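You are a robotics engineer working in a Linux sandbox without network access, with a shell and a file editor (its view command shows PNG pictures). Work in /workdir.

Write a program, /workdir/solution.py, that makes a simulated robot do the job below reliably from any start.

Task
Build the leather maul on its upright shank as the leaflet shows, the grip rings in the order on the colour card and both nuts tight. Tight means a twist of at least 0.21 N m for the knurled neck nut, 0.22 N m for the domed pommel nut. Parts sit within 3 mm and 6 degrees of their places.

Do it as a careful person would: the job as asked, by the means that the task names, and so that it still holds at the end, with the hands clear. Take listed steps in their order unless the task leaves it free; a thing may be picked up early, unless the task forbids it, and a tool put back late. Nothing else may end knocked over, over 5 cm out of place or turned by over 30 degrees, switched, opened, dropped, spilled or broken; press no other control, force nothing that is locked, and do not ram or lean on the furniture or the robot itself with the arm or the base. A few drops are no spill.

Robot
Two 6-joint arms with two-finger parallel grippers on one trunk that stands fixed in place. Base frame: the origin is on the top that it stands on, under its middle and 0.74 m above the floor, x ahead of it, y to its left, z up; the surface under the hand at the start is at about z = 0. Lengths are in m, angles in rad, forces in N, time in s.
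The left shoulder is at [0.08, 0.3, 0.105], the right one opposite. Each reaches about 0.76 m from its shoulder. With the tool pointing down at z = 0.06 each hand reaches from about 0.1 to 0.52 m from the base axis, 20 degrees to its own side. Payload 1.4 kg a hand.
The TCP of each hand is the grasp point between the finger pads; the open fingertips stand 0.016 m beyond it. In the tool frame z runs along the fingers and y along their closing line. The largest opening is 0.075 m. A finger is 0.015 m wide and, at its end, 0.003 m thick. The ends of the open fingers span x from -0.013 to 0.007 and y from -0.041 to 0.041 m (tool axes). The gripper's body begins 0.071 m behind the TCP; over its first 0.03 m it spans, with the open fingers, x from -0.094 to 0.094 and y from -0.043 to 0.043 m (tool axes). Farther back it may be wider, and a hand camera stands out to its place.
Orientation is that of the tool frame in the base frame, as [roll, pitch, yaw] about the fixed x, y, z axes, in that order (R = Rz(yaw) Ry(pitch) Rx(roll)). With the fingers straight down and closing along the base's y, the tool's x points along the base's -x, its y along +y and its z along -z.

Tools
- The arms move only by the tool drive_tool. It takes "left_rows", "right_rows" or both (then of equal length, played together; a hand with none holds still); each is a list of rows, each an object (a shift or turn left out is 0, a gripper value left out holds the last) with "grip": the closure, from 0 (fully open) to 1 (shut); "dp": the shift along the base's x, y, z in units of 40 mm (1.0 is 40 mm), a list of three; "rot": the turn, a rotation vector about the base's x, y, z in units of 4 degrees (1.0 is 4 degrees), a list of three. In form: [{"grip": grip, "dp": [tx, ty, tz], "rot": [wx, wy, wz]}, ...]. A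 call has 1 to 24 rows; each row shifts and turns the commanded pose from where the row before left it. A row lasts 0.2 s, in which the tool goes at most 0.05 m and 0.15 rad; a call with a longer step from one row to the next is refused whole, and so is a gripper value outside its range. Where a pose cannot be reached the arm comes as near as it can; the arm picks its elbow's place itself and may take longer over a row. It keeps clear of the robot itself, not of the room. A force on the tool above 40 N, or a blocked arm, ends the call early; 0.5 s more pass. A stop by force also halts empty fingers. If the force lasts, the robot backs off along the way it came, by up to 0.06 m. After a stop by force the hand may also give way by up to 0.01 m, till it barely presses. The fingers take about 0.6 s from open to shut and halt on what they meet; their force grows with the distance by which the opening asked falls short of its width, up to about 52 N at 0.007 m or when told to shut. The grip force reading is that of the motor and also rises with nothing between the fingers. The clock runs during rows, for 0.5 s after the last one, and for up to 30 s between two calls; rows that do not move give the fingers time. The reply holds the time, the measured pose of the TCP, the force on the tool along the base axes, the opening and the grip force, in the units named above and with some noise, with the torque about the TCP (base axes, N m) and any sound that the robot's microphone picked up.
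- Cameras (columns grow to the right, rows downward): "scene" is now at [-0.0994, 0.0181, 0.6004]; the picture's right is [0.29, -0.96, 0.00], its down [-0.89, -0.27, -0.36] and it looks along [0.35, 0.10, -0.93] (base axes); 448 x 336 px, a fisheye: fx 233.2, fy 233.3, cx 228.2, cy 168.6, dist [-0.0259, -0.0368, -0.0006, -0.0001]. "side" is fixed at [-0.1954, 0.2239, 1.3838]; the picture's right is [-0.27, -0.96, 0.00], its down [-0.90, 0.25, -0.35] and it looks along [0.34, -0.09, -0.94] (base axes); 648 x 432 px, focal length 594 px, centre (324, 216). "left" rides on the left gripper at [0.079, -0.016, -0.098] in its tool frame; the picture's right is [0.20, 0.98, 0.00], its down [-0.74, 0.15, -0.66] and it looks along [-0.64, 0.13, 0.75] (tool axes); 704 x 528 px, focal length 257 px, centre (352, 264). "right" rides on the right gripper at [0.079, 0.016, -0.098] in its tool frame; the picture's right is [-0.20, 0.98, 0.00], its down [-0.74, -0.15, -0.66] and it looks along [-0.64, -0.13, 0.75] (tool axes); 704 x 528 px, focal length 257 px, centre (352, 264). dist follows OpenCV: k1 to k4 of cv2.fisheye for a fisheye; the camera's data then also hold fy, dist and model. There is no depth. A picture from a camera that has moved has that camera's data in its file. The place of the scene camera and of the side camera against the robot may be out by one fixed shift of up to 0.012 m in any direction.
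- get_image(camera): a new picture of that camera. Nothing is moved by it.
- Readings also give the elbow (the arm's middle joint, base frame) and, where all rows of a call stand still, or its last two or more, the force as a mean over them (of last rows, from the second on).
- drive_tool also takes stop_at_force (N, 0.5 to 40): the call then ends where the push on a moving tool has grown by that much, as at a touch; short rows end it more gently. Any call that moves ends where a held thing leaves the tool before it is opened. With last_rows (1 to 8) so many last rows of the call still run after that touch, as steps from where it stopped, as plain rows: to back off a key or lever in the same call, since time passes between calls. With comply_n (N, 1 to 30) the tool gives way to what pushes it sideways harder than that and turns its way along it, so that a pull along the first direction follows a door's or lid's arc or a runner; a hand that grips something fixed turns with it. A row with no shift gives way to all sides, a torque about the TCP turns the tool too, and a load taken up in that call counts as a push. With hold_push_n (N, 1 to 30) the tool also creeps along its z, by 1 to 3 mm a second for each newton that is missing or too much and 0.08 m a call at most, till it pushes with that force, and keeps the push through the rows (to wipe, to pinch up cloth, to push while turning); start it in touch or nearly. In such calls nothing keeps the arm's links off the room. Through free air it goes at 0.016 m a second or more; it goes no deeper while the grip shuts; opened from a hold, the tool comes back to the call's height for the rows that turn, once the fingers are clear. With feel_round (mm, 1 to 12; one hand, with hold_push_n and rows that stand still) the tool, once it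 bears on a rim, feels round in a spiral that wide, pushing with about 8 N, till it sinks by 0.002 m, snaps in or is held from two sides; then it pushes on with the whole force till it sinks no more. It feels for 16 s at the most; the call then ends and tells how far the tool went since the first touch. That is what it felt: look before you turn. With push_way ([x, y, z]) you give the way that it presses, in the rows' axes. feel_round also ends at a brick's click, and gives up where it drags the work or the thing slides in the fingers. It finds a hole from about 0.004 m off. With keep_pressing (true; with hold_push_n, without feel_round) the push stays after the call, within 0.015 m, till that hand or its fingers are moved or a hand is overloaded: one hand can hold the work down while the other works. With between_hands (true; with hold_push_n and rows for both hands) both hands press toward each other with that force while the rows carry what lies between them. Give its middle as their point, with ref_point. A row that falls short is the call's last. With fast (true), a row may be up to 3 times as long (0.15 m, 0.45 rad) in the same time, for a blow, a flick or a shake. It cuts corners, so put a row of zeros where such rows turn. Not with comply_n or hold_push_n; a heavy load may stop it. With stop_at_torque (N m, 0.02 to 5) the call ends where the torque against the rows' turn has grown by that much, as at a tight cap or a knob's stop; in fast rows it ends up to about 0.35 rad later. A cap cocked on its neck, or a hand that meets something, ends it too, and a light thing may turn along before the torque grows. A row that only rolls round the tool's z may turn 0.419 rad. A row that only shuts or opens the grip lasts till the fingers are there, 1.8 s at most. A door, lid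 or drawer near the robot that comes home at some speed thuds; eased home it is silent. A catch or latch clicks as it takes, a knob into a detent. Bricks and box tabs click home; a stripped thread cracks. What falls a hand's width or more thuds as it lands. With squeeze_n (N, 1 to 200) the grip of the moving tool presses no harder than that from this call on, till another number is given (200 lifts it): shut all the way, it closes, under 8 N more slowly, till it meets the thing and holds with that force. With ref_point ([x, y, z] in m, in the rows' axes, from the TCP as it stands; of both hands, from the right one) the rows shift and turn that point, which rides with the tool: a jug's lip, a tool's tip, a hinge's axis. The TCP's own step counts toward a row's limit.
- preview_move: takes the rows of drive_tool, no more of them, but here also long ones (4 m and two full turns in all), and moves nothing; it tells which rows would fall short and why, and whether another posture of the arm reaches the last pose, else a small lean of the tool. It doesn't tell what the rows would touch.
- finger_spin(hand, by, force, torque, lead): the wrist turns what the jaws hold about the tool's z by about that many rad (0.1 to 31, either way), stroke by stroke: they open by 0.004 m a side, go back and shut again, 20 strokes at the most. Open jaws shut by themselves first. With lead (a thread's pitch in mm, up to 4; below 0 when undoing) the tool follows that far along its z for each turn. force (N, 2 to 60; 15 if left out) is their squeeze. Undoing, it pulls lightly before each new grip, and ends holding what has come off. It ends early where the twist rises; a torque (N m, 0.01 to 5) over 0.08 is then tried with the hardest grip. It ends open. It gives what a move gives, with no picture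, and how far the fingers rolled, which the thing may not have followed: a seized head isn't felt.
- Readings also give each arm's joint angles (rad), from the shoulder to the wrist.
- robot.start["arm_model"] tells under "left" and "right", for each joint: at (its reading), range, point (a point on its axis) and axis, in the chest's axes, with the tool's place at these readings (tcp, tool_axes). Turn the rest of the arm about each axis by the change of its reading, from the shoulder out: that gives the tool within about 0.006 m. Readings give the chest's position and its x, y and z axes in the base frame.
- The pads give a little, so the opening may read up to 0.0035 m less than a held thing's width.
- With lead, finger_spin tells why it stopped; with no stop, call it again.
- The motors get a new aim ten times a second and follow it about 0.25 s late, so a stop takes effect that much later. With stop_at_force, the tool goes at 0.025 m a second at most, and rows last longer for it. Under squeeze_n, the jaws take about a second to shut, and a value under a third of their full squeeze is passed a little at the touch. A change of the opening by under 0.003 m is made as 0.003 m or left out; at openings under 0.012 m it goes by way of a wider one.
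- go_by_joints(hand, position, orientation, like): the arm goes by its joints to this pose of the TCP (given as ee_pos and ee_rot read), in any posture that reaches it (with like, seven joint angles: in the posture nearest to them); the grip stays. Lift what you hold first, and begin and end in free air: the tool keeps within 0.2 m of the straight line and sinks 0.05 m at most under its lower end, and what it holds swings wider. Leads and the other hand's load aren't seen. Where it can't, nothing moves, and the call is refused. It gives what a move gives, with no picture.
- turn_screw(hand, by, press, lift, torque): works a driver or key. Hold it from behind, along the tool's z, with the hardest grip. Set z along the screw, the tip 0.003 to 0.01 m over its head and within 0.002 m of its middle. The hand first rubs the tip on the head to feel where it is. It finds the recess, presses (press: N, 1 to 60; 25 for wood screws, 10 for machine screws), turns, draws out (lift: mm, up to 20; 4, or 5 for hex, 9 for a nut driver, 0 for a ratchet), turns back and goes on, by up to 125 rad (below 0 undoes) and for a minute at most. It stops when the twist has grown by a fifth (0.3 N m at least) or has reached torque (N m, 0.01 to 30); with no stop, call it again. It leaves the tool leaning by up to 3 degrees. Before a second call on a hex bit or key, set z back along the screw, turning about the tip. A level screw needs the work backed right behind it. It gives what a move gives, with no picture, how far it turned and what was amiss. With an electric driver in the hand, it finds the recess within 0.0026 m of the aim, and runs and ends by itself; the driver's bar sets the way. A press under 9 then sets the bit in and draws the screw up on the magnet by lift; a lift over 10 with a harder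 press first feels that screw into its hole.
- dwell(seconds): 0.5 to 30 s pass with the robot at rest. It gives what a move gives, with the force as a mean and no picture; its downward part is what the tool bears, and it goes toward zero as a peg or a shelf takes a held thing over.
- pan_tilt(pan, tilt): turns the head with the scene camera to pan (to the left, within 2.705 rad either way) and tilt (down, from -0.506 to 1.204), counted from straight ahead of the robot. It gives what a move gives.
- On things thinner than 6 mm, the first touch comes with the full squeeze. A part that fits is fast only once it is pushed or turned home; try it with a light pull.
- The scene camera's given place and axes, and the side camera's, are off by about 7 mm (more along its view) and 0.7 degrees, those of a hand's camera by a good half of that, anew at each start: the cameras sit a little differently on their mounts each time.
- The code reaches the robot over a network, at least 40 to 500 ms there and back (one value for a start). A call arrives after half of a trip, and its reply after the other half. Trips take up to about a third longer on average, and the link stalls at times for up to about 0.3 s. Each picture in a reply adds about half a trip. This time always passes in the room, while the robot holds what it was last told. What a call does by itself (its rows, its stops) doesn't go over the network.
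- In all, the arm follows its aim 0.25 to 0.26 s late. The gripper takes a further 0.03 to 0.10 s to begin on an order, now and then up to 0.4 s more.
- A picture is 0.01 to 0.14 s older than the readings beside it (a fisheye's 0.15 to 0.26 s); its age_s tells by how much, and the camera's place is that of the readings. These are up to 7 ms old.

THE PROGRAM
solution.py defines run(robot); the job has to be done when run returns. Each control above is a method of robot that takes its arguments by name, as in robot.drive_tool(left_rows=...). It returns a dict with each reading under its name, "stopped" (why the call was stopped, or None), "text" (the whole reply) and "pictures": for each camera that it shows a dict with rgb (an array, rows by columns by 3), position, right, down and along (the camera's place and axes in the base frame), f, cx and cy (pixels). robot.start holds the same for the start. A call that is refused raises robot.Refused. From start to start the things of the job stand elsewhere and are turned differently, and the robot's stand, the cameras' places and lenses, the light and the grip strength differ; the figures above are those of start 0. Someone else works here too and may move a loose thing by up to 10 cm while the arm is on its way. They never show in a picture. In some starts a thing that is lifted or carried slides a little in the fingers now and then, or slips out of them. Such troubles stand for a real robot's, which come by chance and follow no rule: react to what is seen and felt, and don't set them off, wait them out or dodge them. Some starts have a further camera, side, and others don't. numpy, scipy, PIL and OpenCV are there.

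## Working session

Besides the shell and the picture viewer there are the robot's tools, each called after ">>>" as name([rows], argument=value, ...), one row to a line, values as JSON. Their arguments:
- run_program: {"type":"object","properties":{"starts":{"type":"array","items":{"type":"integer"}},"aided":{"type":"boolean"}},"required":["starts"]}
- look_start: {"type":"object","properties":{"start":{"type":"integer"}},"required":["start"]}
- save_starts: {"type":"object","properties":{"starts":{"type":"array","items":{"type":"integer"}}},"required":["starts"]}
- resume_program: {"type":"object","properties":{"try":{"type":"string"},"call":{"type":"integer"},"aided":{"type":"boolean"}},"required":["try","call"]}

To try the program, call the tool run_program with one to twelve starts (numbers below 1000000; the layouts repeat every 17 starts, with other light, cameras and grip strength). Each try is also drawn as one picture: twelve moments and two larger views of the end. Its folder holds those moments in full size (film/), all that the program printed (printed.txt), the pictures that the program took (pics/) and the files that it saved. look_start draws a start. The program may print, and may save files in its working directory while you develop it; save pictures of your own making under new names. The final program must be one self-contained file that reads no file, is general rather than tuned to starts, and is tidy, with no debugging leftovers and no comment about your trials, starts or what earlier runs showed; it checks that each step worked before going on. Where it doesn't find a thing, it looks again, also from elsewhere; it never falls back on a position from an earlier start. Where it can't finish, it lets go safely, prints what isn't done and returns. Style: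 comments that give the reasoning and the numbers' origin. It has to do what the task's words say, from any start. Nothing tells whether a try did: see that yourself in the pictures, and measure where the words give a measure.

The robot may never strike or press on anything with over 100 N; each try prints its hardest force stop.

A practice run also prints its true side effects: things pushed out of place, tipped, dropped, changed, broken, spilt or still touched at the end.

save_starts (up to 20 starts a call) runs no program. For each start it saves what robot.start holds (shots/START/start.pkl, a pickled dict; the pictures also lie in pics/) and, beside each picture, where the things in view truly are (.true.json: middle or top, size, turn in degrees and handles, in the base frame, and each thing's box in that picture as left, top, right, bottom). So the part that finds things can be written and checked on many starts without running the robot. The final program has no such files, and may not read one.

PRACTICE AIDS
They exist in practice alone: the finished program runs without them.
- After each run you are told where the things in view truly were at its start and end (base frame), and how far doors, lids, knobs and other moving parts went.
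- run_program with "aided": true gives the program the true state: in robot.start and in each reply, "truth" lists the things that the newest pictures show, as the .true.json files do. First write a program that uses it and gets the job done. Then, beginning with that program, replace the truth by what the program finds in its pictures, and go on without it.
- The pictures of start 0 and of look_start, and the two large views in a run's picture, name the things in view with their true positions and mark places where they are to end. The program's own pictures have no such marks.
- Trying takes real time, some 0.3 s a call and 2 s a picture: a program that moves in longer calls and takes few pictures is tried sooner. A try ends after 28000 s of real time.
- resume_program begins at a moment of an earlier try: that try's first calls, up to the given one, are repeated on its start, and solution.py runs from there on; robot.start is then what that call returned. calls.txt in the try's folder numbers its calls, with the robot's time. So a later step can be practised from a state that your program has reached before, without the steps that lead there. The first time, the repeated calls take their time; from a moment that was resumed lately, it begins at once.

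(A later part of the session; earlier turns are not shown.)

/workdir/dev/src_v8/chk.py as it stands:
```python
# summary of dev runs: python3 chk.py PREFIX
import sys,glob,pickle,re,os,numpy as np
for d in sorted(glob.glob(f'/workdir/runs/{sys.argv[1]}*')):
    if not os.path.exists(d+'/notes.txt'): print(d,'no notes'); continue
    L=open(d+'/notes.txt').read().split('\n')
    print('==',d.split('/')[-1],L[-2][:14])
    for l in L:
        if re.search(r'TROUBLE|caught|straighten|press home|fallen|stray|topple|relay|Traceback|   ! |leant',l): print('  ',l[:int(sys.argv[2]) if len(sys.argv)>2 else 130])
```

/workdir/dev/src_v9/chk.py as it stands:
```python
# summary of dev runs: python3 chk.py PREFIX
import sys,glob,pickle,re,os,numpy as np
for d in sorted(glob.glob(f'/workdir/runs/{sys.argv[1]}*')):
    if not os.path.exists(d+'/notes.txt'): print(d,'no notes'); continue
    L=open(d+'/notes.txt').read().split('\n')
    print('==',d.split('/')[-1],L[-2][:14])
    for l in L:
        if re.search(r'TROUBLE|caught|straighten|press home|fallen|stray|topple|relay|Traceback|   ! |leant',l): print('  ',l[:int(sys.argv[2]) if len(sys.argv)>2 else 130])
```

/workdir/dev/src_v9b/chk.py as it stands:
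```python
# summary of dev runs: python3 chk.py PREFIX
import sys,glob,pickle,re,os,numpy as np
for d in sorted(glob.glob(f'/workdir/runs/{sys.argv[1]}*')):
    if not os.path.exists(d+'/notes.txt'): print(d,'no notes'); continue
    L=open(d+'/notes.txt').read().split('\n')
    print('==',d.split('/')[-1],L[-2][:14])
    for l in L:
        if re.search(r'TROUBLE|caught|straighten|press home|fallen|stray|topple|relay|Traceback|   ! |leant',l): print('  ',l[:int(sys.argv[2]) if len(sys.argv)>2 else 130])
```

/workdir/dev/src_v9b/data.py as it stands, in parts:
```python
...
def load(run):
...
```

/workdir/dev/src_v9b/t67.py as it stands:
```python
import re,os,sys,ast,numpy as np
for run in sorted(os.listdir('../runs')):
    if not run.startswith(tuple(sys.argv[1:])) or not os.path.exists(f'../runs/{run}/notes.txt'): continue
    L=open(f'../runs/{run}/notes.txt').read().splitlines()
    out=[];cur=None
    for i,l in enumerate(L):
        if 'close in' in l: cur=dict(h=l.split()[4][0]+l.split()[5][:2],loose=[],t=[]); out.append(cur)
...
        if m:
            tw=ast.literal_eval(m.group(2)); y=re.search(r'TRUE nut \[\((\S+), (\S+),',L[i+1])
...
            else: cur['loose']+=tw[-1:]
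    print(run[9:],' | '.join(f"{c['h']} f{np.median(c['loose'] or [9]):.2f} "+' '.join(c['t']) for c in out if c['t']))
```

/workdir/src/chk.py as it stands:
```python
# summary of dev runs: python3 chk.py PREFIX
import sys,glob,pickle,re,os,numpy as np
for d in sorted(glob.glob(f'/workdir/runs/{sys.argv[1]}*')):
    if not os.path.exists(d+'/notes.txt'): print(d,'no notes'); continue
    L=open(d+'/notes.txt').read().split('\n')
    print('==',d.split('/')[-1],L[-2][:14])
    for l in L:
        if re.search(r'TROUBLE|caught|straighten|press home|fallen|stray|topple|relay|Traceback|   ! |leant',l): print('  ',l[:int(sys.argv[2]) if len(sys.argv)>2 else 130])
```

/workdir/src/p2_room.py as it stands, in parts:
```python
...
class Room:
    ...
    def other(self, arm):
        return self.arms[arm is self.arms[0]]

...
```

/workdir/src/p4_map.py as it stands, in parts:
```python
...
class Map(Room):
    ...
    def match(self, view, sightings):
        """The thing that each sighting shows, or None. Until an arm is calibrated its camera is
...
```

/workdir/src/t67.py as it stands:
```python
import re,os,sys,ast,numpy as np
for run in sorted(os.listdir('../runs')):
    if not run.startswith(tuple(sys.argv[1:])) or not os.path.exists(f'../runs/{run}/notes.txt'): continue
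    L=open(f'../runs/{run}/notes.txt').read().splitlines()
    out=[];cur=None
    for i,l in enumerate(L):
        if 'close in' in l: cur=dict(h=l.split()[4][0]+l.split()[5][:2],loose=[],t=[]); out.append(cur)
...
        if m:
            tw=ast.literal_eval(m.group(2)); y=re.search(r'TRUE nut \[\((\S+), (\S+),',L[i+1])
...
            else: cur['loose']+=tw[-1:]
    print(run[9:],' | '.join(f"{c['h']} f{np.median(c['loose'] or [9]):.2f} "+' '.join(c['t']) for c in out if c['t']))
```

>>> run_program(starts=[270,272,273,274,275,277,278,279,282,283,285,288])

```text
start 270: the program ran to its end; ended at 1570 s after 867 calls; force stops 0; side effects: none; picture: runs/061_start270/film.png
truly, at the start (base frame, m): maul head middle [0.231, 0.21, 0.03], turned 108.0 degrees; wide brass washer middle [0.464, 0.119, 0.004], turned -30.0 degrees; leather grip ring middle [0.167, -0.007, 0.005], turned 128.0 degrees; leather grip ring middle [0.44, -0.037, 0.005], turned 5.0 degrees; leather grip ring middle [0.246, -0.262, 0.005], turned -122.0 degrees; leather grip ring middle [0.387, 0.157, 0.005], turned -128.0 degrees; leather grip ring middle [0.373, 0.313, 0.005], turned 167.0 degrees; leather grip ring middle [0.224, -0.093, 0.005], turned -162.0 degrees; leather grip ring middle [0.219, 0.095, 0.005], turned -29.0 degrees; leather grip ring middle [0.302, -0.102, 0.005], turned 98.0 degrees; leather grip ring middle [0.39, -0.125, 0.005], turned -160.0 degrees; small brass washer middle [0.356, -0.225, 0.004], turned -47.0 degrees; knurled neck nut middle [0.311, -0.165, 0.007], turned -178.0 degrees; domed pommel nut middle [0.251, -0.182, 0.011], turned -158.0 degrees; colour card middle [0.579, 0.253, 0.068], turned -85.0 degrees; leaflet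 middle [0.599, -0.24, 0.133], turned -90.0 degrees
truly, at the end (base frame, m): maul head middle [0.33, 0.01, 0.05], turned 82.0 degrees; wide brass washer middle [0.33, 0.01, 0.084], turned -49.0 degrees; leather grip ring middle [0.33, 0.01, 0.107], turned 149.0 degrees; leather grip ring middle [0.331, 0.01, 0.177], turned 25.0 degrees; leather grip ring middle [0.331, 0.01, 0.167], turned -102.0 degrees; leather grip ring middle [0.33, 0.01, 0.137], turned -153.0 degrees; leather grip ring middle [0.33, 0.01, 0.147], turned 115.0 degrees; leather grip ring middle [0.33, 0.01, 0.157], turned -145.0 degrees; leather grip ring middle [0.331, 0.01, 0.127], turned -13.0 degrees; leather grip ring middle [0.33, 0.01, 0.117], turned 108.0 degrees; leather grip ring middle [0.33, 0.01, 0.187], turned -167.0 degrees; small brass washer middle [0.33, 0.01, 0.195], turned -16.0 degrees; knurled neck nut middle [0.33, 0.01, 0.095], turned -180.0 degrees; domed pommel nut middle [0.33, 0.01, 0.21], turned -165.0 degrees; maul shank middle [0.33, 0.01, 0.11], turned -91.0 degrees; leaflet middle [0.599, -0.24, 0.133], turned -90.0 degrees
end [1570.2, 867] 75 955

start 272: the program ran to its end; ended at 1324 s after 825 calls; force stops 0; side effects: none; picture: runs/061_start272/film.png
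truly, at the start (base frame, m): maul head middle [0.38, 0.026, 0.03], turned 109.0 degrees; wide brass washer middle [0.238, 0.388, 0.004], turned 100.0 degrees; leather grip ring middle [0.274, -0.277, 0.005], turned 88.0 degrees; leather grip ring middle [0.303, 0.229, 0.005], turned -41.0 degrees; leather grip ring middle [0.251, -0.084, 0.005], turned 87.0 degrees; leather grip ring middle [0.48, 0.016, 0.005], turned 152.0 degrees; leather grip ring middle [0.252, 0.16, 0.005], turned 106.0 degrees; leather grip ring middle [0.024, -0.145, 0.005], turned 115.0 degrees; leather grip ring middle [0.133, 0.181, 0.005], turned 146.0 degrees; leather grip ring middle [0.248, -0.142, 0.005], turned -154.0 degrees; leather grip ring middle [0.375, 0.152, 0.005], turned -72.0 degrees; small brass washer middle [0.141, -0.277, 0.004], turned -141.0 degrees; knurled neck nut middle [0.275, -0.212, 0.007], turned -41.0 degrees; domed pommel nut middle [0.154, 0.087, 0.011], turned 161.0 degrees; colour card middle [0.473, 0.358, 0.068], turned -107.0 degrees; leaflet middle [0.521, -0.262, 0.133], turned -91.0 degrees
truly, at the end (base frame, m): maul head middle [0.28, 0.059, 0.05], turned 103.0 degrees; wide brass washer middle [0.28, 0.061, 0.084], turned -44.0 degrees; leather grip ring middle [0.281, 0.06, 0.107], turned 162.0 degrees; leather grip ring middle [0.28, 0.059, 0.177], turned -75.0 degrees; leather grip ring middle [0.28, 0.059, 0.127], turned 95.0 degrees; leather grip ring middle [0.28, 0.06, 0.137], turned 172.0 degrees; leather grip ring middle [0.28, 0.059, 0.147], turned 121.0 degrees; leather grip ring middle [0.28, 0.059, 0.157], turned 138.0 degrees; leather grip ring middle [0.28, 0.06, 0.167], turned 123.0 degrees; leather grip ring middle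 [0.28, 0.06, 0.117], turned -157.0 degrees; leather grip ring middle [0.28, 0.059, 0.187], turned -98.0 degrees; small brass washer middle [0.28, 0.06, 0.195], turned -48.0 degrees; knurled neck nut middle [0.28, 0.06, 0.095], turned -55.0 degrees; domed pommel nut middle [0.28, 0.06, 0.21], turned 114.0 degrees; colour card middle [0.473, 0.358, 0.068], turned -107.0 degrees; leaflet middle [0.521, -0.262, 0.133], turned -91.0 degrees
end [1324.1, 825] 78 784

start 273: the program ran to its end; ended at 1494 s after 849 calls; force stops 0; side effects: none; picture: runs/061_start273/film.png
truly, at the start (base frame, m): maul head middle [0.104, -0.107, 0.03], turned -146.0 degrees; wide brass washer middle [0.224, -0.103, 0.004], turned 180.0 degrees; leather grip ring middle [0.361, -0.323, 0.005], turned 68.0 degrees; leather grip ring middle [0.391, 0.062, 0.005], turned 27.0 degrees; leather grip ring middle [0.326, -0.191, 0.005], turned -138.0 degrees; leather grip ring middle [0.235, 0.266, 0.005], turned -165.0 degrees; leather grip ring middle [0.195, 0.028, 0.005], turned 8.0 degrees; leather grip ring middle [0.335, -0.254, 0.005], turned -127.0 degrees; leather grip ring middle [0.222, 0.201, 0.005], turned 150.0 degrees; leather grip ring middle [0.352, -0.089, 0.005], turned -88.0 degrees; leather grip ring middle [0.358, 0.133, 0.005], turned 156.0 degrees; small brass washer middle [0.368, -0.034, 0.004], turned 54.0 degrees; knurled neck nut middle [0.253, -0.369, 0.007], turned 105.0 degrees; domed pommel nut middle [0.291, -0.115, 0.011], turned -105.0 degrees; colour card middle [0.416, 0.291, 0.068], turned -53.0 degrees; leaflet middle [0.536, -0.234, 0.133], turned -91.0 degrees
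truly, at the end (base frame, m): maul head middle [0.28, 0.011, 0.05], turned -97.0 degrees; wide brass washer middle [0.28, 0.01, 0.084], turned 103.0 degrees; leather grip ring middle [0.28, 0.01, 0.107], turned 127.0 degrees; leather grip ring middle [0.28, 0.011, 0.117], turned 8.0 degrees; leather grip ring middle [0.28, 0.01, 0.127], turned -131.0 degrees; leather grip ring middle [0.28, 0.01, 0.157], turned -161.0 degrees; leather grip ring middle [0.28, 0.01, 0.147], turned -18.0 degrees; leather grip ring middle [0.28, 0.01, 0.137], turned -83.0 degrees; leather grip ring middle [0.28, 0.01, 0.167], turned 130.0 degrees; leather grip ring middle [0.28, 0.01, 0.177], turned -102.0 degrees; leather grip ring middle [0.28, 0.01, 0.187], turned 127.0 degrees; small brass washer middle [0.28, 0.01, 0.195], turned -23.0 degrees; knurled neck nut middle [0.28, 0.01, 0.095], turned 98.0 degrees; domed pommel nut middle [0.28, 0.01, 0.21], turned 179.0 degrees; colour card middle [0.416, 0.291, 0.068], turned -53.0 degrees; leaflet middle [0.536, -0.234, 0.133], turned -91.0 degrees
Trying again: the neck nut is no longer where it was.
end [1493.8, 849] 79 845

start 274: the program ran to its end; ended at 1426 s after 847 calls; force stops 0; side effects: none; picture: runs/061_start274/film.png
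truly, at the start (base frame, m): maul head middle [0.239, 0.142, 0.03], turned 40.0 degrees; wide brass washer middle [0.166, 0.026, 0.004], turned -8.0 degrees; leather grip ring middle [0.232, -0.024, 0.005], turned 77.0 degrees; leather grip ring middle [0.133, 0.24, 0.005], turned 98.0 degrees; leather grip ring middle [0.191, -0.181, 0.005], turned 82.0 degrees; leather grip ring middle [0.331, 0.36, 0.005], turned 130.0 degrees; leather grip ring middle [0.249, 0.231, 0.005], turned 44.0 degrees; leather grip ring middle [0.306, -0.204, 0.005], turned -89.0 degrees; leather grip ring middle [0.34, -0.13, 0.005], turned -31.0 degrees; leather grip ring middle [0.401, -0.038, 0.005], turned 154.0 degrees; leather grip ring middle [0.472, 0.051, 0.005], turned 124.0 degrees; small brass washer middle [0.395, -0.321, 0.004], turned 101.0 degrees; knurled neck nut middle [0.137, -0.085, 0.007], turned -55.0 degrees; domed pommel nut middle [0.417, -0.109, 0.011], turned -25.0 degrees; colour card middle [0.539, 0.269, 0.068], turned -107.0 degrees; leaflet middle [0.586, -0.221, 0.133], turned -90.0 degrees
truly, at the end (base frame, m): maul head middle [0.33, 0.01, 0.05], turned 42.0 degrees; wide brass washer middle [0.331, 0.01, 0.084], turned 45.0 degrees; leather grip ring middle [0.33, 0.01, 0.157], turned 65.0 degrees; leather grip ring middle [0.33, 0.01, 0.177], turned -57.0 degrees; leather grip ring middle [0.33, 0.01, 0.167], turned 149.0 degrees; leather grip ring middle [0.33, 0.01, 0.137], turned 68.0 degrees; leather grip ring middle [0.33, 0.01, 0.147], turned 21.0 degrees; leather grip ring middle [0.33, 0.01, 0.107], turned -74.0 degrees; leather grip ring middle [0.33, 0.01, 0.127], turned -22.0 degrees; leather grip ring middle [0.33, 0.01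, 0.117], turned 108.0 degrees; leather grip ring middle [0.33, 0.009, 0.187], turned 105.0 degrees; small brass washer middle [0.33, 0.01, 0.195], turned 151.0 degrees; knurled neck nut middle [0.33, 0.01, 0.095], turned -43.0 degrees; domed pommel nut middle [0.33, 0.01, 0.21], turned -36.0 degrees; colour card middle [0.539, 0.269, 0.068], turned -107.0 degrees; maul shank middle [0.33, 0.01, 0.11], turned -91.0 degrees
end [1425.8, 847] 76 906

start 275: the program ran to its end; ended at 1440 s after 890 calls; force stops 0; side effects: none; picture: runs/061_start275/film.png
truly, at the start (base frame, m): maul head middle [0.437, 0.109, 0.03], turned -86.0 degrees; wide brass washer middle [0.434, 0.273, 0.004], turned 121.0 degrees; leather grip ring middle [0.345, -0.192, 0.005], turned -80.0 degrees; leather grip ring middle [0.219, 0.285, 0.005], turned -69.0 degrees; leather grip ring middle [0.336, -0.126, 0.005], turned -22.0 degrees; leather grip ring middle [0.229, -0.048, 0.005], turned -139.0 degrees; leather grip ring middle [0.331, 0.337, 0.005], turned 38.0 degrees; leather grip ring middle [0.101, -0.133, 0.005], turned -145.0 degrees; leather grip ring middle [0.496, 0.04, 0.005], turned 71.0 degrees; leather grip ring middle [0.418, -0.286, 0.005], turned -34.0 degrees; leather grip ring middle [0.196, 0.063, 0.005], turned 82.0 degrees; small brass washer middle [0.241, 0.007, 0.004], turned 3.0 degrees; knurled neck nut middle [0.164, -0.143, 0.007], turned -163.0 degrees; domed pommel nut middle [0.439, -0.199, 0.011], turned 19.0 degrees; leaflet middle [0.599, -0.24, 0.133], turned -90.0 degrees; colour card middle [0.603, 0.175, 0.068], turned -85.0 degrees
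truly, at the end (base frame, m): maul head middle [0.33, 0.01, 0.05], turned -109.0 degrees; wide brass washer middle [0.33, 0.011, 0.084], turned 109.0 degrees; leather grip ring middle [0.33, 0.01, 0.137], turned -68.0 degrees; leather grip ring middle [0.33, 0.01, 0.177], turned -169.0 degrees; leather grip ring middle [0.33, 0.01, 0.127], turned -13.0 degrees; leather grip ring middle [0.33, 0.01, 0.107], turned -121.0 degrees; leather grip ring middle [0.33, 0.01, 0.147], turned -19.0 degrees; leather grip ring middle [0.33, 0.01, 0.157], turned -96.0 degrees; leather grip ring middle [0.33, 0.01, 0.167], turned 52.0 degrees; leather grip ring middle [0.329, 0.01, 0.117], turned 13.0 degrees; leather grip ring middle [0.33, 0.01, 0.187], turned 86.0 degrees; small brass washer middle [0.33, 0.01, 0.195], turned -30.0 degrees; knurled neck nut middle [0.33, 0.01, 0.095], turned -104.0 degrees; domed pommel nut middle [0.33, 0.01, 0.21], turned 28.0 degrees; maul shank middle [0.33, 0.01, 0.11], turned -91.0 degrees
end [1439.8, 890] 78 827

start 277: the program ran to its end; ended at 1582 s after 892 calls; force stops 0; side effects: none; picture: runs/061_start277/film.png
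truly, at the start (base frame, m): maul head middle [0.294, 0.128, 0.03], turned -82.0 degrees; wide brass washer middle [0.128, 0.069, 0.004], turned 164.0 degrees; leather grip ring middle [0.152, -0.152, 0.005], turned -142.0 degrees; leather grip ring middle [0.268, 0.417, 0.005], turned -33.0 degrees; leather grip ring middle [0.274, -0.249, 0.005], turned -50.0 degrees; leather grip ring middle [0.442, 0.256, 0.005], turned 35.0 degrees; leather grip ring middle [0.27, 0.274, 0.005], turned -180.0 degrees; leather grip ring middle [0.236, 0.008, 0.005], turned 116.0 degrees; leather grip ring middle [0.34, 0.237, 0.005], turned -122.0 degrees; leather grip ring middle [0.153, -0.086, 0.005], turned 150.0 degrees; leather grip ring middle [0.181, 0.163, 0.005], turned -40.0 degrees; small brass washer middle [0.352, -0.085, 0.004], turned 10.0 degrees; knurled neck nut middle [0.408, -0.046, 0.007], turned -16.0 degrees; domed pommel nut middle [0.283, -0.128, 0.011], turned 178.0 degrees; leaflet middle [0.558, -0.312, 0.133], turned -92.0 degrees; colour card middle [0.575, 0.171, 0.068], turned -74.0 degrees
truly, at the end (base frame, m): maul head middle [0.33, 0.01, 0.05], turned -91.0 degrees; wide brass washer middle [0.33, 0.011, 0.084], turned 100.0 degrees; leather grip ring middle [0.33, 0.01, 0.107], turned -111.0 degrees; leather grip ring middle [0.33, 0.01, 0.177], turned -130.0 degrees; leather grip ring middle [0.33, 0.01, 0.167], turned -32.0 degrees; leather grip ring middle [0.33, 0.01, 0.137], turned -9.0 degrees; leather grip ring middle [0.33, 0.01, 0.147], turned 117.0 degrees; leather grip ring middle [0.33, 0.01, 0.157], turned 108.0 degrees; leather grip ring middle [0.33, 0.01, 0.127], turned -159.0 degrees; leather grip ring middle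 [0.33, 0.011, 0.117], turned -151.0 degrees; leather grip ring middle [0.33, 0.01, 0.187], turned -70.0 degrees; small brass washer middle [0.33, 0.01, 0.195], turned -16.0 degrees; knurled neck nut middle [0.33, 0.01, 0.095], turned -31.0 degrees; domed pommel nut middle [0.33, 0.01, 0.21], turned 171.0 degrees; leaflet middle [0.558, -0.312, 0.133], turned -92.0 degrees; maul shank middle [0.33, 0.01, 0.11], turned -91.0 degrees
Trying again: the fingers did not close on the ring.
end [1582.2, 892] 86 905

start 278: the program ran to its end; ended at 1405 s after 815 calls; force stops 0; side effects: none; picture: runs/061_start278/film.png
truly, at the start (base frame, m): maul head middle [0.162, 0.064, 0.03], turned 75.0 degrees; wide brass washer middle [0.395, 0.264, 0.004], turned 158.0 degrees; leather grip ring middle [0.323, -0.263, 0.005], turned -38.0 degrees; leather grip ring middle [0.397, 0.137, 0.005], turned -122.0 degrees; leather grip ring middle [0.114, -0.009, 0.005], turned 37.0 degrees; leather grip ring middle [0.214, -0.024, 0.005], turned 87.0 degrees; leather grip ring middle [0.35, 0.344, 0.005], turned 14.0 degrees; leather grip ring middle [0.337, -0.329, 0.005], turned 51.0 degrees; leather grip ring middle [0.418, -0.055, 0.005], turned 92.0 degrees; leather grip ring middle [0.327, -0.173, 0.005], turned -138.0 degrees; leather grip ring middle [0.318, 0.139, 0.005], turned 140.0 degrees; small brass washer middle [0.233, -0.269, 0.004], turned 4.0 degrees; knurled neck nut middle [0.248, -0.081, 0.007], turned -115.0 degrees; domed pommel nut middle [0.06, -0.112, 0.011], turned -163.0 degrees; colour card middle [0.516, 0.211, 0.068], turned -87.0 degrees; leaflet middle [0.599, -0.24, 0.133], turned -90.0 degrees
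truly, at the end (base frame, m): maul head middle [0.33, 0.01, 0.05], turned 48.0 degrees; wide brass washer middle [0.33, 0.01, 0.084], turned 119.0 degrees; leather grip ring middle [0.33, 0.01, 0.137], turned 1.0 degrees; leather grip ring middle [0.33, 0.009, 0.117], turned -145.0 degrees; leather grip ring middle [0.33, 0.01, 0.167], turned 68.0 degrees; leather grip ring middle [0.33, 0.01, 0.107], turned 102.0 degrees; leather grip ring middle [0.33, 0.01, 0.147], turned -44.0 degrees; leather grip ring middle [0.33, 0.01, 0.157], turned 103.0 degrees; leather grip ring middle [0.33, 0.01, 0.127], turned 104.0 degrees; leather grip ring middle [0.33, 0.01, 0.177], turned -127.0 degrees; leather grip ring middle [0.33, 0.01, 0.187], turned 122.0 degrees; small brass washer middle [0.33, 0.01, 0.195], turned 91.0 degrees; knurled neck nut middle [0.33, 0.01, 0.095], turned -137.0 degrees; domed pommel nut middle [0.33, 0.01, 0.21], turned 161.0 degrees; colour card middle [0.516, 0.211, 0.068], turned -87.0 degrees; maul shank middle [0.33, 0.01, 0.11], turned -91.0 degrees
end [1404.5, 815] 73 788

start 279: the program ran to its end; ended at 1584 s after 839 calls; force stops 0; side effects: none; picture: runs/061_start279/film.png
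truly, at the start (base frame, m): maul head middle [0.464, 0.027, 0.03], turned 13.0 degrees; wide brass washer middle [0.158, 0.102, 0.004], turned -156.0 degrees; leather grip ring middle [0.387, -0.152, 0.005], turned -38.0 degrees; leather grip ring middle [0.312, 0.249, 0.005], turned -111.0 degrees; leather grip ring middle [0.396, -0.26, 0.005], turned -89.0 degrees; leather grip ring middle [0.539, 0.009, 0.005], turned -180.0 degrees; leather grip ring middle [0.349, 0.362, 0.005], turned 84.0 degrees; leather grip ring middle [0.289, 0.192, 0.005], turned -26.0 degrees; leather grip ring middle [0.379, -0.074, 0.005], turned 47.0 degrees; leather grip ring middle [0.189, -0.16, 0.005], turned 89.0 degrees; leather grip ring middle [0.235, -0.038, 0.005], turned 5.0 degrees; small brass washer middle [0.226, 0.093, 0.004], turned -123.0 degrees; knurled neck nut middle [0.23, -0.289, 0.007], turned -180.0 degrees; domed pommel nut middle [0.116, -0.04, 0.011], turned -104.0 degrees; leaflet middle [0.58, -0.269, 0.133], turned -93.0 degrees; colour card middle [0.61, 0.246, 0.068], turned -87.0 degrees
truly, at the end (base frame, m): maul head middle [0.33, 0.01, 0.05], turned -3.0 degrees; wide brass washer middle [0.33, 0.01, 0.084], turned 166.0 degrees; leather grip ring middle [0.33, 0.01, 0.137], turned -34.0 degrees; leather grip ring middle [0.33, 0.01, 0.117], turned -150.0 degrees; leather grip ring middle [0.33, 0.01, 0.127], turned -59.0 degrees; leather grip ring middle [0.33, 0.01, 0.157], turned -177.0 degrees; leather grip ring middle [0.33, 0.01, 0.147], turned 22.0 degrees; leather grip ring middle [0.33, 0.01, 0.107], turned -44.0 degrees; leather grip ring middle [0.33, 0.01, 0.167], turned 2.0 degrees; leather grip ring middle [0.33, 0.01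, 0.177], turned 115.0 degrees; leather grip ring middle [0.33, 0.01, 0.187], turned -9.0 degrees; small brass washer middle [0.33, 0.01, 0.195], turned -154.0 degrees; knurled neck nut middle [0.33, 0.01, 0.095], turned -107.0 degrees; domed pommel nut middle [0.33, 0.01, 0.21], turned -86.0 degrees; leaflet middle [0.58, -0.269, 0.133], turned -93.0 degrees; maul shank middle [0.33, 0.01, 0.11], turned -91.0 degrees
Trying again: the ring is no longer where it was.
end [1583.7, 839] 85 890

start 282: the program ran to its end; ended at 1542 s after 822 calls; force stops 0; side effects: none; picture: runs/061_start282/film.png
truly, at the start (base frame, m): maul head middle [0.387, 0.275, 0.03], turned -87.0 degrees; wide brass washer middle [0.27, 0.169, 0.004], turned -90.0 degrees; leather grip ring middle [0.23, -0.092, 0.005], turned -176.0 degrees; leather grip ring middle [0.233, 0.089, 0.005], turned -10.0 degrees; leather grip ring middle [0.256, -0.031, 0.005], turned -129.0 degrees; leather grip ring middle [0.306, 0.363, 0.005], turned -43.0 degrees; leather grip ring middle [0.174, 0.084, 0.005], turned -129.0 degrees; leather grip ring middle [0.434, 0.086, 0.005], turned -39.0 degrees; leather grip ring middle [0.51, 0.27, 0.005], turned -70.0 degrees; leather grip ring middle [0.497, 0.117, 0.005], turned 120.0 degrees; leather grip ring middle [0.135, 0.205, 0.005], turned 90.0 degrees; small brass washer middle [0.403, -0.052, 0.004], turned -39.0 degrees; knurled neck nut middle [0.414, 0.145, 0.007], turned 173.0 degrees; domed pommel nut middle [0.132, -0.071, 0.011], turned -152.0 degrees; leaflet middle [0.573, -0.231, 0.133], turned -89.0 degrees; colour card middle [0.62, 0.218, 0.068], turned -103.0 degrees
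truly, at the end (base frame, m): maul head middle [0.33, 0.061, 0.05], turned -126.0 degrees; wide brass washer middle [0.33, 0.061, 0.084], turned -100.0 degrees; leather grip ring middle [0.33, 0.06, 0.107], turned -151.0 degrees; leather grip ring middle [0.33, 0.06, 0.177], turned 3.0 degrees; leather grip ring middle [0.33, 0.06, 0.127], turned -132.0 degrees; leather grip ring middle [0.33, 0.06, 0.137], turned -99.0 degrees; leather grip ring middle [0.33, 0.06, 0.147], turned -138.0 degrees; leather grip ring middle [0.33, 0.06, 0.157], turned -17.0 degrees; leather grip ring middle [0.33, 0.06, 0.167], turned -110.0 degrees; leather grip ring middle [0.33, 0.06, 0.117], turned 101.0 degrees; leather grip ring middle [0.33, 0.06, 0.187], turned 9.0 degrees; small brass washer middle [0.33, 0.06, 0.195], turned -26.0 degrees; knurled neck nut middle [0.33, 0.06, 0.095], turned 129.0 degrees; domed pommel nut middle [0.33, 0.06, 0.21], turned -125.0 degrees; maul shank middle [0.33, 0.06, 0.11], turned -91.0 degrees; leaflet middle [0.573, -0.231, 0.133], turned -89.0 degrees
Trying again: the pommel nut is no longer where it was.
end [1542.0, 822] 75 856

start 283: the program ran to its end; ended at 1604 s after 869 calls; force stops 0; side effects: none; picture: runs/061_start283/film.png
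truly, at the start (base frame, m): maul head middle [0.24, 0.085, 0.03], turned -54.0 degrees; wide brass washer middle [0.423, 0.137, 0.004], turned -96.0 degrees; leather grip ring middle [0.206, -0.326, 0.005], turned -14.0 degrees; leather grip ring middle [0.502, 0.216, 0.005], turned -112.0 degrees; leather grip ring middle [0.273, -0.178, 0.005], turned 121.0 degrees; leather grip ring middle [0.351, 0.281, 0.005], turned -110.0 degrees; leather grip ring middle [0.344, 0.349, 0.005], turned 68.0 degrees; leather grip ring middle [0.431, -0.168, 0.005], turned 67.0 degrees; leather grip ring middle [0.357, -0.163, 0.005], turned -98.0 degrees; leather grip ring middle [0.312, -0.241, 0.005], turned 131.0 degrees; leather grip ring middle [0.398, 0.204, 0.005], turned -157.0 degrees; small brass washer middle [0.398, -0.081, 0.004], turned 158.0 degrees; knurled neck nut middle [0.158, -0.26, 0.007], turned -112.0 degrees; domed pommel nut middle [0.423, 0.035, 0.011], turned -88.0 degrees; leaflet middle [0.594, -0.218, 0.133], turned -91.0 degrees; colour card middle [0.626, 0.14, 0.068], turned -98.0 degrees
truly, at the end (base frame, m): maul head middle [0.33, 0.01, 0.05], turned -72.0 degrees; wide brass washer middle [0.331, 0.01, 0.084], turned -124.0 degrees; leather grip ring middle [0.33, 0.01, 0.157], turned -33.0 degrees; leather grip ring middle [0.33, 0.01, 0.177], turned -152.0 degrees; leather grip ring middle [0.33, 0.01, 0.167], turned 138.0 degrees; leather grip ring middle [0.33, 0.01, 0.137], turned -170.0 degrees; leather grip ring middle [0.33, 0.01, 0.147], turned 8.0 degrees; leather grip ring middle [0.33, 0.01, 0.107], turned 96.0 degrees; leather grip ring middle [0.33, 0.01, 0.127], turned -76.0 degrees; leather grip ring middle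 [0.33, 0.01, 0.117], turned 165.0 degrees; leather grip ring middle [0.33, 0.01, 0.187], turned 168.0 degrees; small brass washer middle [0.33, 0.01, 0.195], turned 122.0 degrees; knurled neck nut middle [0.33, 0.01, 0.095], turned 48.0 degrees; domed pommel nut middle [0.33, 0.01, 0.21], turned -42.0 degrees; maul shank middle [0.33, 0.01, 0.11], turned -91.0 degrees
end [1604.2, 869] 85 988

start 285: the program ran to its end; ended at 1610 s after 834 calls; force stops 0; side effects: none; picture: runs/061_start285/film.png
truly, at the start (base frame, m): maul head middle [0.162, 0.131, 0.03], turned 25.0 degrees; wide brass washer middle [0.464, -0.106, 0.004], turned 34.0 degrees; leather grip ring middle [0.139, -0.161, 0.005], turned -13.0 degrees; leather grip ring middle [0.235, -0.15, 0.005], turned -99.0 degrees; leather grip ring middle [0.402, -0.566, 0.005], turned -133.0 degrees; leather grip ring middle [0.176, -0.218, 0.005], turned -178.0 degrees; leather grip ring middle [0.409, 0.17, 0.005], turned -16.0 degrees; leather grip ring middle [0.352, -0.083, 0.005], turned -70.0 degrees; leather grip ring middle [0.197, 0.023, 0.005], turned -164.0 degrees; leather grip ring middle [0.442, -0.195, 0.005], turned -32.0 degrees; leather grip ring middle [0.369, -0.333, 0.005], turned -118.0 degrees; small brass washer middle [0.333, -0.501, 0.004], turned 174.0 degrees; knurled neck nut middle [0.225, -0.559, 0.007], turned 157.0 degrees; domed pommel nut middle [0.297, -0.337, 0.011], turned -22.0 degrees; maul shank middle [0.33, -0.19, 0.11], turned -90.0 degrees; leaflet middle [0.555, -0.499, 0.133], turned -95.0 degrees
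truly, at the end (base frame, m): maul head middle [0.329, -0.19, 0.05], turned -35.0 degrees; wide brass washer middle [0.33, -0.19, 0.084], turned 4.0 degrees; leather grip ring middle [0.33, -0.19, 0.157], turned -133.0 degrees; leather grip ring middle [0.33, -0.19, 0.117], turned -84.0 degrees; leather grip ring middle [0.33, -0.19, 0.167], turned -74.0 degrees; leather grip ring middle [0.33, -0.19, 0.137], turned -111.0 degrees; leather grip ring middle [0.33, -0.19, 0.147], turned -114.0 degrees; leather grip ring middle [0.33, -0.19, 0.107], turned -22.0 degrees; leather grip ring middle [0.33, -0.19, 0.127], turned 148.0 degrees; leather grip ring middle [0.33, -0.19, 0.177], turned -77.0 degrees; leather grip ring middle [0.33, -0.19, 0.187], turned -92.0 degrees; small brass washer middle [0.329, -0.19, 0.195], turned -129.0 degrees; knurled neck nut middle [0.33, -0.19, 0.095], turned -142.0 degrees; domed pommel nut middle [0.33, -0.19, 0.21], turned 1.0 degrees; maul shank middle [0.33, -0.19, 0.11], turned -91.0 degrees; leaflet middle [0.555, -0.499, 0.133], turned -95.0 degrees
Trying again: the right arm was stopped (stopped in row 9 (right hand): the held thing left the tool; the commanded pose is now the measured one).
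end [1609.9, 834] 82 905

start 288: the program ran to its end; ended at 1533 s after 932 calls; force stops 0; side effects: none; picture: runs/061_start288/film.png
truly, at the start (base frame, m): maul head middle [0.142, 0.083, 0.03], turned 40.0 degrees; wide brass washer middle [0.389, 0.019, 0.004], turned -51.0 degrees; leather grip ring middle [0.409, -0.365, 0.005], turned 28.0 degrees; leather grip ring middle [0.313, 0.195, 0.005], turned -167.0 degrees; leather grip ring middle [0.293, -0.433, 0.005], turned 78.0 degrees; leather grip ring middle [0.234, 0.093, 0.005], turned -127.0 degrees; leather grip ring middle [0.304, -0.004, 0.005], turned -169.0 degrees; leather grip ring middle [0.154, -0.37, 0.005], turned 29.0 degrees; leather grip ring middle [0.407, 0.117, 0.005], turned -51.0 degrees; leather grip ring middle [0.248, -0.047, 0.005], turned -175.0 degrees; leather grip ring middle [0.441, -0.075, 0.005], turned -21.0 degrees; small brass washer middle [0.15, -0.222, 0.004], turned 87.0 degrees; knurled neck nut middle [0.25, -0.332, 0.007], turned -109.0 degrees; domed pommel nut middle [0.27, -0.505, 0.011], turned 19.0 degrees; leaflet middle [0.549, -0.39, 0.133], turned -90.0 degrees; maul shank middle [0.28, -0.14, 0.11], turned -90.0 degrees
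truly, at the end (base frame, m): maul head middle [0.28, -0.139, 0.05], turned 81.0 degrees; wide brass washer middle [0.28, -0.139, 0.084], turned 19.0 degrees; leather grip ring middle [0.28, -0.141, 0.137], turned 60.0 degrees; leather grip ring middle [0.28, -0.14, 0.117], turned 149.0 degrees; leather grip ring middle [0.281, -0.14, 0.167], turned 142.0 degrees; leather grip ring middle [0.28, -0.14, 0.107], turned -134.0 degrees; leather grip ring middle [0.28, -0.14, 0.147], turned 175.0 degrees; leather grip ring middle [0.28, -0.141, 0.157], turned -162.0 degrees; leather grip ring middle [0.281, -0.14, 0.127], turned -89.0 degrees; leather grip ring middle [0.281, -0.14, 0.177], turned -172.0 degrees; leather grip ring middle [0.28, -0.14, 0.187], turned -43.0 degrees; small brass washer middle [0.28, -0.14, 0.195], turned 130.0 degrees; knurled neck nut middle [0.28, -0.14, 0.095], turned -49.0 degrees; domed pommel nut middle [0.28, -0.14, 0.21], turned 59.0 degrees; maul shank middle [0.28, -0.14, 0.11], turned -91.0 degrees; leaflet middle [0.549, -0.39, 0.133], turned -90.0 degrees
end [1533.3, 932] 87 888
```

```bash
cd /workdir/src; export OMP_NUM_THREADS=1; python3 t67.py 061 2>&1 | cut -c1-220 | head -40; cat > t72.py <<'E'
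import pickle,glob,collections,sys,re
for r in sorted(glob.glob(f'/workdir/runs/{sys.argv[1]}*')):
    log=pickle.load(open(r+'/log.pkl','rb'))
    n=collections.Counter(); other=collections.Counter()
    for e in log:
        t=e[2].get('text','') if isinstance(e[2],dict) else str(e[2])
        for line in t.splitlines():
            if not re.match(r'(clock|left_|right_|chest|head pan|stops so far|\w+ joints allow)',line): other[re.sub(r'[-\d.]+','#',line)[:70]]+=1
    print(r[-12:],len(log),dict(other))
E
python3 t72.py 061 | cut -c1-420; python3 chk.py 061 150 2>&1 | head -60
```

```text
270 l55 f0.05 0.38 0.36 0.27 0.31 0.3 0.25 0.29 0.28 0.38 | l55 f0.03 0.21 0.53 0.16 0.44 0.34 0.34
272 l55 f0.05 0.49 0.47 0.48 | l55 f0.04 0.22 0.46 0.61
273 l55 f0.05 0.21 0.4 0.31 0.37 | l55 f0.04 0.39 0.51 0.53
274 l55 f0.05 0.36 0.53 0.49 | l55 f0.04 0.26 0.43 0.54
275 l55 f0.06 0.31 0.31 0.29 0.18 0.31 0.29 0.36 0.26 0.26 | l55 f0.03 0.2 0.38 0.45
277 l55 f0.05 0.25 0.44 0.34 | l55 f0.04 0.22 0.48 0.47
278 l55 f0.04 0.3 0.49 0.29 0.41 | l55 f0.04 0.22 0.31 0.63 0.57
279 l55 f0.04 0.32 0.52 0.48 | l55 f0.03 0.47 0.53 0.66
282 l55 f0.05 0.19 0.34 0.42 | l55 f0.04 0.2 0.18 0.41 0.51
283 l55 f0.03 0.45 0.43 0.4 | l55 f0.05 0.21 0.34 0.42 0.44
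285 r55 f0.05 0.36 0.5 0.43 | r55 f0.03 0.26 0.53 0.54
288 l55 f0.06 0.27 0.24 0.3 0.6 0.38 | r55 f0.04 0.23 0.47 0.48
061_start270 868 {'taken': 75}
061_start272 826 {'taken': 78}
061_start273 850 {'taken': 79}
061_start274 848 {'taken': 76}
061_start275 891 {'taken': 78}
061_start277 893 {'taken': 86}
061_start278 816 {'taken': 73}
061_start279 840 {'taken': 85}
061_start282 823 {'taken': 75}
061_start283 870 {'taken': 85}
061_start285 835 {'taken': 82, 'heard: thud': 1, 'stopped in row # (right hand): the held thing left the tool; the comma': 1}
061_start288 933 {'taken': 87}
== 061_start270 [1563s #864]  
== 061_start272 [1318s #822]  
   [937s #594] relay [ 0.13 -0.28] [ 0.2  -0.28] [-21.45 -35.   -54.79 -35.  ]
== 061_start273 [1487s #846]  
   [232s #135] TROUBLE the neck nut is no longer where it was
== 061_start274 [1420s #844]  
   [601s #350] relay [ 0.39 -0.04] [0.42 0.12] [ -3.41  10.   -26.57  10.  ]
   [939s #568] relay [0.12 0.24] [0.2  0.26] [ -1.   -28.   -57.95 -28.  ]
== 061_start275 [1434s #887]  
   [159s #88] caught [ 2.16 -2.39 77.26] 11.34 [-2.2  3.2  4.6]
   [190s #108] straighten 7.5
   [201s #112] straighten 7.5
   [212s #116] straighten 7.5
== 061_start277 [1576s #889]  
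   [183s #95] caught [ 2.52  2.77 76.91] 12.341 [-2.1 -2.1  3.6]
   [186s #97] caught [ 2.68  1.63 76.46] 12.418 [-1.  -0.6  1.5]
   [223s #116] straighten 7.6
   [235s #120] straighten 7.6
   [247s #124] straighten 7.6
   [746s #407] TROUBLE the fingers did not close on the ring
== 061_start278 [1398s #812]  
== 061_start279 [1577s #836]  
   [750s #392] TROUBLE the ring is no longer where it was
== 061_start282 [1535s #819]  
   [1164s #633] TROUBLE the pommel nut is no longer where it was
== 061_start283 [1597s #866]  
   [255s #130] relay [ 0.15 -0.26] [ 0.2  -0.24] [ -5.31 -28.    93.25 -28.  ]
== 061_start285 [1603s #830]  
   [976s #493]    ! drive_tool heard: thud stopped in row 9 (right hand): the held thing left the tool; the commanded pose is now the measured one
   [976s #493] TROUBLE the right arm was stopped (stopped in row 9 (right hand): the held thing left the tool; the commanded pose is now the measured one
== 061_start288 [1527s #928]  
   [826s #499] relay [ 0.15 -0.37] [ 0.2  -0.34] [-78.22 -10.   -29.92 -10.  ]
   [1067s #659] relay [ 0.15 -0.22] [ 0.14 -0.2 ] [-13.17 -10.   -25.6  -10.  ]
```

```bash
cd /workdir/runs; for r in 061_start275 061_start270 061_start272 060_start263; do echo == $r; grep -n "stroke\|close in" $r/notes.txt | awk -F'stroke' '{print}' | cut -c1-170 | awk '/close in/{n++} n<=2' | grep -v "stroke 3 .*\[0.0[0-9]*, 0.0[0-9]*, 0.0[0-9]*\]" | head -16; done; cat ../src/t67.py
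```

```text
== 061_start275
48:[171s #98] close in left 55.0 [   7.97 -102.03]
91:[332s #193] close in left 55.0 [   7.96 -102.04]
94:[378s #219] stroke 3 -0.8 31.8 [0.04, 0.1, 0.01] [-0.2 -0.6  0. ] [ 0.22 -0.69  0.24] 54.0
96:[404s #233] stroke 3 -0.8 31.8 [-0.01, 0.03, 0.07] [-1.5  0.2 -0.6] [-0.1  -0.93 -0.48] 54.0
101:[466s #268] stroke 3 -0.4 32.2 [0.1, 0.09, 0.07] [-1.1  0.3 -0.6] [ 0.52 -0.09 -0.53] 54.2
105:[515s #296] stroke 3 -0.9 31.7 [0.04, 0.03, 0.1] [-1.5  1.6  3.2] [-0.49 -1.97  1.06] 53.8
108:[553s #318] stroke 3 -0.8 31.8 [0.02, 0.11, 0.09] [ 2.  -0.6  0.9] [ 0.99 -0.34 -0.43] 53.0
111:[591s #339] stroke 3 -0.9 31.8 [0.06, 0.1, 0.31] [-1.2  0.   0.9] [0.38 0.15 0.72] 53.9
112:[601s #346] stroke 26 -0.9 32.0 [0.31] [-0.5 -0.4  0.3] [1.04 0.46 1.74] 53.6
113:[608s #352] stroke 34 -1.1 31.8 [0.29] [-1.3 -0.9  0.1] [ 1.3  -0.6   1.26] 53.6
114:[615s #357] stroke 42 -1.1 31.7 [0.18] [-0.8  0.2 -0.3] [ 1.12 -0.94  2.8 ] 53.7
115:[623s #362] stroke 50 -1.1 31.4 [0.31] [-0.7  0.   0.1] [ 1.8  -2.33  3.61] 54.0
116:[631s #367] stroke 50 -1.1 31.4 [0.29] [-0.9 -1.4 -0.3] [ 2.04 -1.43  2.33] 54.1
117:[639s #372] stroke 50 -1.1 31.4 [0.36] [-2.  -1.2  0.1] [ 1.51 -0.08  1.22] 54.5
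118:[647s #378] stroke 50 -0.9 31.4 [0.26] [ 0.1 -1.  -0.3] [ 1.53 -0.4   1.12] 53.2
119:[654s #382] stroke 50 -1.1 31.4 [0.26] [-1.3 -0.2 -0.5] [ 1.46 -1.77  2.78] 53.6
== 061_start270
76:[314s #164] close in left 55.0 [   6.99 -103.01]
79:[366s #190] stroke 3 -0.9 31.7 [0.1, 0.03, 0.04] [-2.1  2.9  0.2] [ 0.35 -0.47  0.65] 55.0
83:[422s #219] stroke 3 -0.9 31.7 [0.04, 0.05, -0.02] [-0.7  2.2  0.4] [ 0.9  0.3 -0.2] 55.3
84:[438s #227] stroke 3 -0.9 31.7 [0.08, 0.11, 0.06] [-1.8  2.7 -0.7] [ 1.47  1.08 -0.39] 54.9
88:[497s #258] stroke 3 -0.6 31.7 [0.07, 0.1, 0.08] [-1.3  1.9 -0.4] [0.87 0.23 0.03] 54.5
91:[538s #279] stroke 3 -0.6 31.7 [0.04, 0.07, 0.12] [-1.   2.1 -0.7] [ 0.28 -0.76  0.6 ] 54.3
96:[606s #314] stroke 3 -0.6 31.7 [0.05, 0.11, 0.38] [-1.8  0.1 -0.3] [ 0.79 -2.24  0.52] 52.6
97:[615s #319] stroke 26 -0.6 31.7 [0.36] [-1.4 -0.5 -0.4] [2.22 1.29 0.32] 55.3
98:[621s #323] stroke 26 -0.9 31.7 [0.27] [-2.4  1.8  0.1] [ 1.04  0.61 -0.09] 53.6
99:[627s #327] stroke 34 -0.9 31.7 [0.31] [-0.7 -1.1 -0.3] [ 2.52  0.02 -0.15] 55.4
100:[634s #331] stroke 42 -0.9 31.7 [0.3] [-1.9 -0.2 -0.4] [ 1.8   0.88 -0.11] 54.4
101:[642s #335] stroke 50 -0.9 31.7 [0.25] [-0.7  0.2  0. ] [ 1.04  0.51 -0.12] 54.8
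102:[651s #340] stroke 50 -0.9 31.7 [0.29] [-0.7  0.1 -1.1] [ 1.47  1.12 -0.09] 54.3
103:[658s #344] stroke 50 -0.9 31.7 [0.28] [-1.9  0.  -0.1] [ 2.09 -0.95  0.42] 55.2
104:[666s #348] stroke 50 -0.9 31.7 [0.38] [-1.7 -0.4  2. ] [ 1.63  1.69 -0.4 ] 54.6
308:[1242s #694] close in left 55.0 [   7.15 -102.85]
== 061_start272
76:[267s #156] close in left 55.0 [   6.31 -103.69]
89:[438s #254] stroke 3 -0.7 31.9 [0.02, 0.09, 0.11] [-1.9 -2.  -0.2] [-1.83 -0.47  0.03] 52.1
90:[450s #261] stroke 3 -1.0 31.6 [0.05, 0.1, 0.08] [-0.2 -0.8 -0.6] [-1.05 -1.19 -0.53] 51.8
91:[464s #269] stroke 3 -0.7 31.9 [0.05, 0.06, -0.02] [ 2.1 -1.4 -0.2] [-2.16 -1.49  0.53] 51.7
92:[477s #277] stroke 3 -1.0 31.6 [0.05, -0.01, 0.07] [-2.6 -1.  -0.2] [-0.73 -0.26 -0.5 ] 52.9
93:[489s #284] stroke 3 -0.7 31.9 [-0.01, 0.04, 0.04] [-0.2 -1.2  0.4] [-1.35 -1.37 -0.3 ] 51.9
95:[513s #298] stroke 3 -1.0 31.6 [0.03, 0.07, 0.12] [ 0.7 -1.7  0.9] [-1.14 -0.99 -0.59] 51.6
96:[525s #305] stroke 3 -1.1 31.9 [0.03, 0.16, 0.49] [-0.1 -2.4  0.2] [-0.47  1.01  0.06] 52.0
97:[532s #309] stroke 26 -1.0 31.9 [0.47] [-1.1 -0.7 -0.3] [-0.4   0.47 -0.48] 52.0
98:[538s #313] stroke 26 -1.0 31.9 [0.48] [-0.6 -1.1  0.7] [-0.06  0.05 -0.51] 51.4
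322:[1053s #671] close in left 55.0 [   6.07 -103.93]
330:[1164s #732] stroke 3 -1.1 34.9 [-0.01, 0.04, 0.04] [-2.9  1.   0.8] [-1.94 -1.83  0.2 ] 52.2
335:[1223s #765] stroke 3 -0.9 35.1 [0.06, 0.1, 0.03] [-0.5  0.7  0.2] [-1.12 -1.04  0.31] 51.5
336:[1234s #771] stroke 3 -1.1 34.9 [0.04, 0.04, -0.01] [ 0.  -0.7 -0.1] [-1.89 -0.18 -0.53] 52.1
338:[1259s #785] stroke 3 -1.1 34.9 [0.02, -0.02, 0.05] [-0.6  0.1 -0.1] [-1.81 -1.02  0.91] 52.0
342:[1303s #809] stroke 3 -1.1 34.9 [0.22] [-1.  -1.4  0.7] [ 1.75  1.67 -1.08] 51.6
== 060_start263
130:[578s #280] close in right 55.0 [ 77.72 -32.28]
131:[606s #292] stroke 3 -0.7 31.9 [0.03, 0.05, -0.01] [0.  0.4 0.7] [ 0.17  0.88 -0.27] 55.7
132:[618s #299] stroke 3 -0.9 31.7 [0.01, 0.06, -0.02] [-1.6 -0.4  1.8] [-0.01  1.47  0.27] 56.2
134:[647s #315] stroke 3 -0.7 31.8 [-0.03, 0.01, 0.05] [-0.6 -1.6  0.1] [0.49 1.49 0.34] 56.4
135:[661s #322] stroke 3 -0.5 32.1 [-0.02, 0.02, 0.02] [-0.2 -0.5  0.2] [ 0.07  0.88 -0.05] 56.2
136:[673s #328] stroke 3 -0.9 31.7 [0.06, 0.11, 0.02] [-0.3 -0.1 -0.8] [ 0.28  1.41 -1.42] 56.0
140:[731s #361] stroke 3 -0.7 31.8 [0.08, 0.05, 0.12] [-0.4 -0.1 -1. ] [ 0.04  1.34 -1.35] 56.3
149:[851s #426] stroke 3 -0.8 31.7 [0.07, 0.11, 0.04] [-0.2 -0.2  0.1] [ 0.02  1.04 -0.26] 56.2
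150:[863s #432] stroke 3 -1.0 31.6 [0.01, 0.06, 0.43] [-0.4 -1.9  0.5] [0.   1.29 0.3 ] 56.1
151:[871s #437] stroke 26 -1.1 31.6 [0.72] [-0.6 -2.9 -1.5] [-0.32  1.39  0.22] 56.2
152:[877s #441] stroke 26 -1.1 31.6 [0.54] [ 0.4 -2.5  0.1] [-0.59  1.46 -0.36] 55.9
353:[1512s #802] close in right 55.0 [ 72.88 -32.12]
355:[1543s #818] stroke 3 -1.1 34.9 [-0.03, 0.07, 0.01] [-0.1 -0.4 -0.9] [ 0.62  0.79 -0.03] 56.0
370:[1743s #924] stroke 3 -1.1 34.9 [-0.01, 0.0, -0.01] [ 1.   0.3 -1. ] [ 0.65 -0.44  0.21] 56.1
373:[1780s #943] stroke 3 -1.1 34.9 [0.03, 0.0, 0.11] [-0.8 -1.1 -1.4] [ 1.57  1.71 -0.71] 56.0
374:[1790s #948] stroke 3 -1.3 34.7 [0.29] [ 0.5 -1.5  0.7] [0.18 1.17 0.77] 55.7
import re,os,sys,ast,numpy as np
for run in sorted(os.listdir('../runs')):
    if not run.startswith(tuple(sys.argv[1:])) or not os.path.exists(f'../runs/{run}/notes.txt'): continue
    L=open(f'../runs/{run}/notes.txt').read().splitlines()
    out=[];cur=None
    for i,l in enumerate(L):
        if 'close in' in l: cur=dict(h=l.split()[4][0]+l.split()[5][:2],loose=[],t=[]); out.append(cur)
        m=re.search(r'\] stroke (\d+) \S+ \S+ (\[.*?\])',l)
        if m:
            tw=ast.literal_eval(m.group(2)); y=re.search(r'TRUE nut \[\((\S+), (\S+),',L[i+1])
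            if tw and (tw[-1]>0.17 or cur['t']): cur['t'].append(f"{'L' if m.group(1)=='3' else m.group(1)+':'}{tw[-1]:.2f}({float(y.group(2)):.0f})" if y else f'{tw[-1]}')
            else: cur['loose']+=tw[-1:]
    print(run[9:],' | '.join(f"{c['h']} f{np.median(c['loose'] or [9]):.2f} "+' '.join(c['t']) for c in out if c['t']))
```

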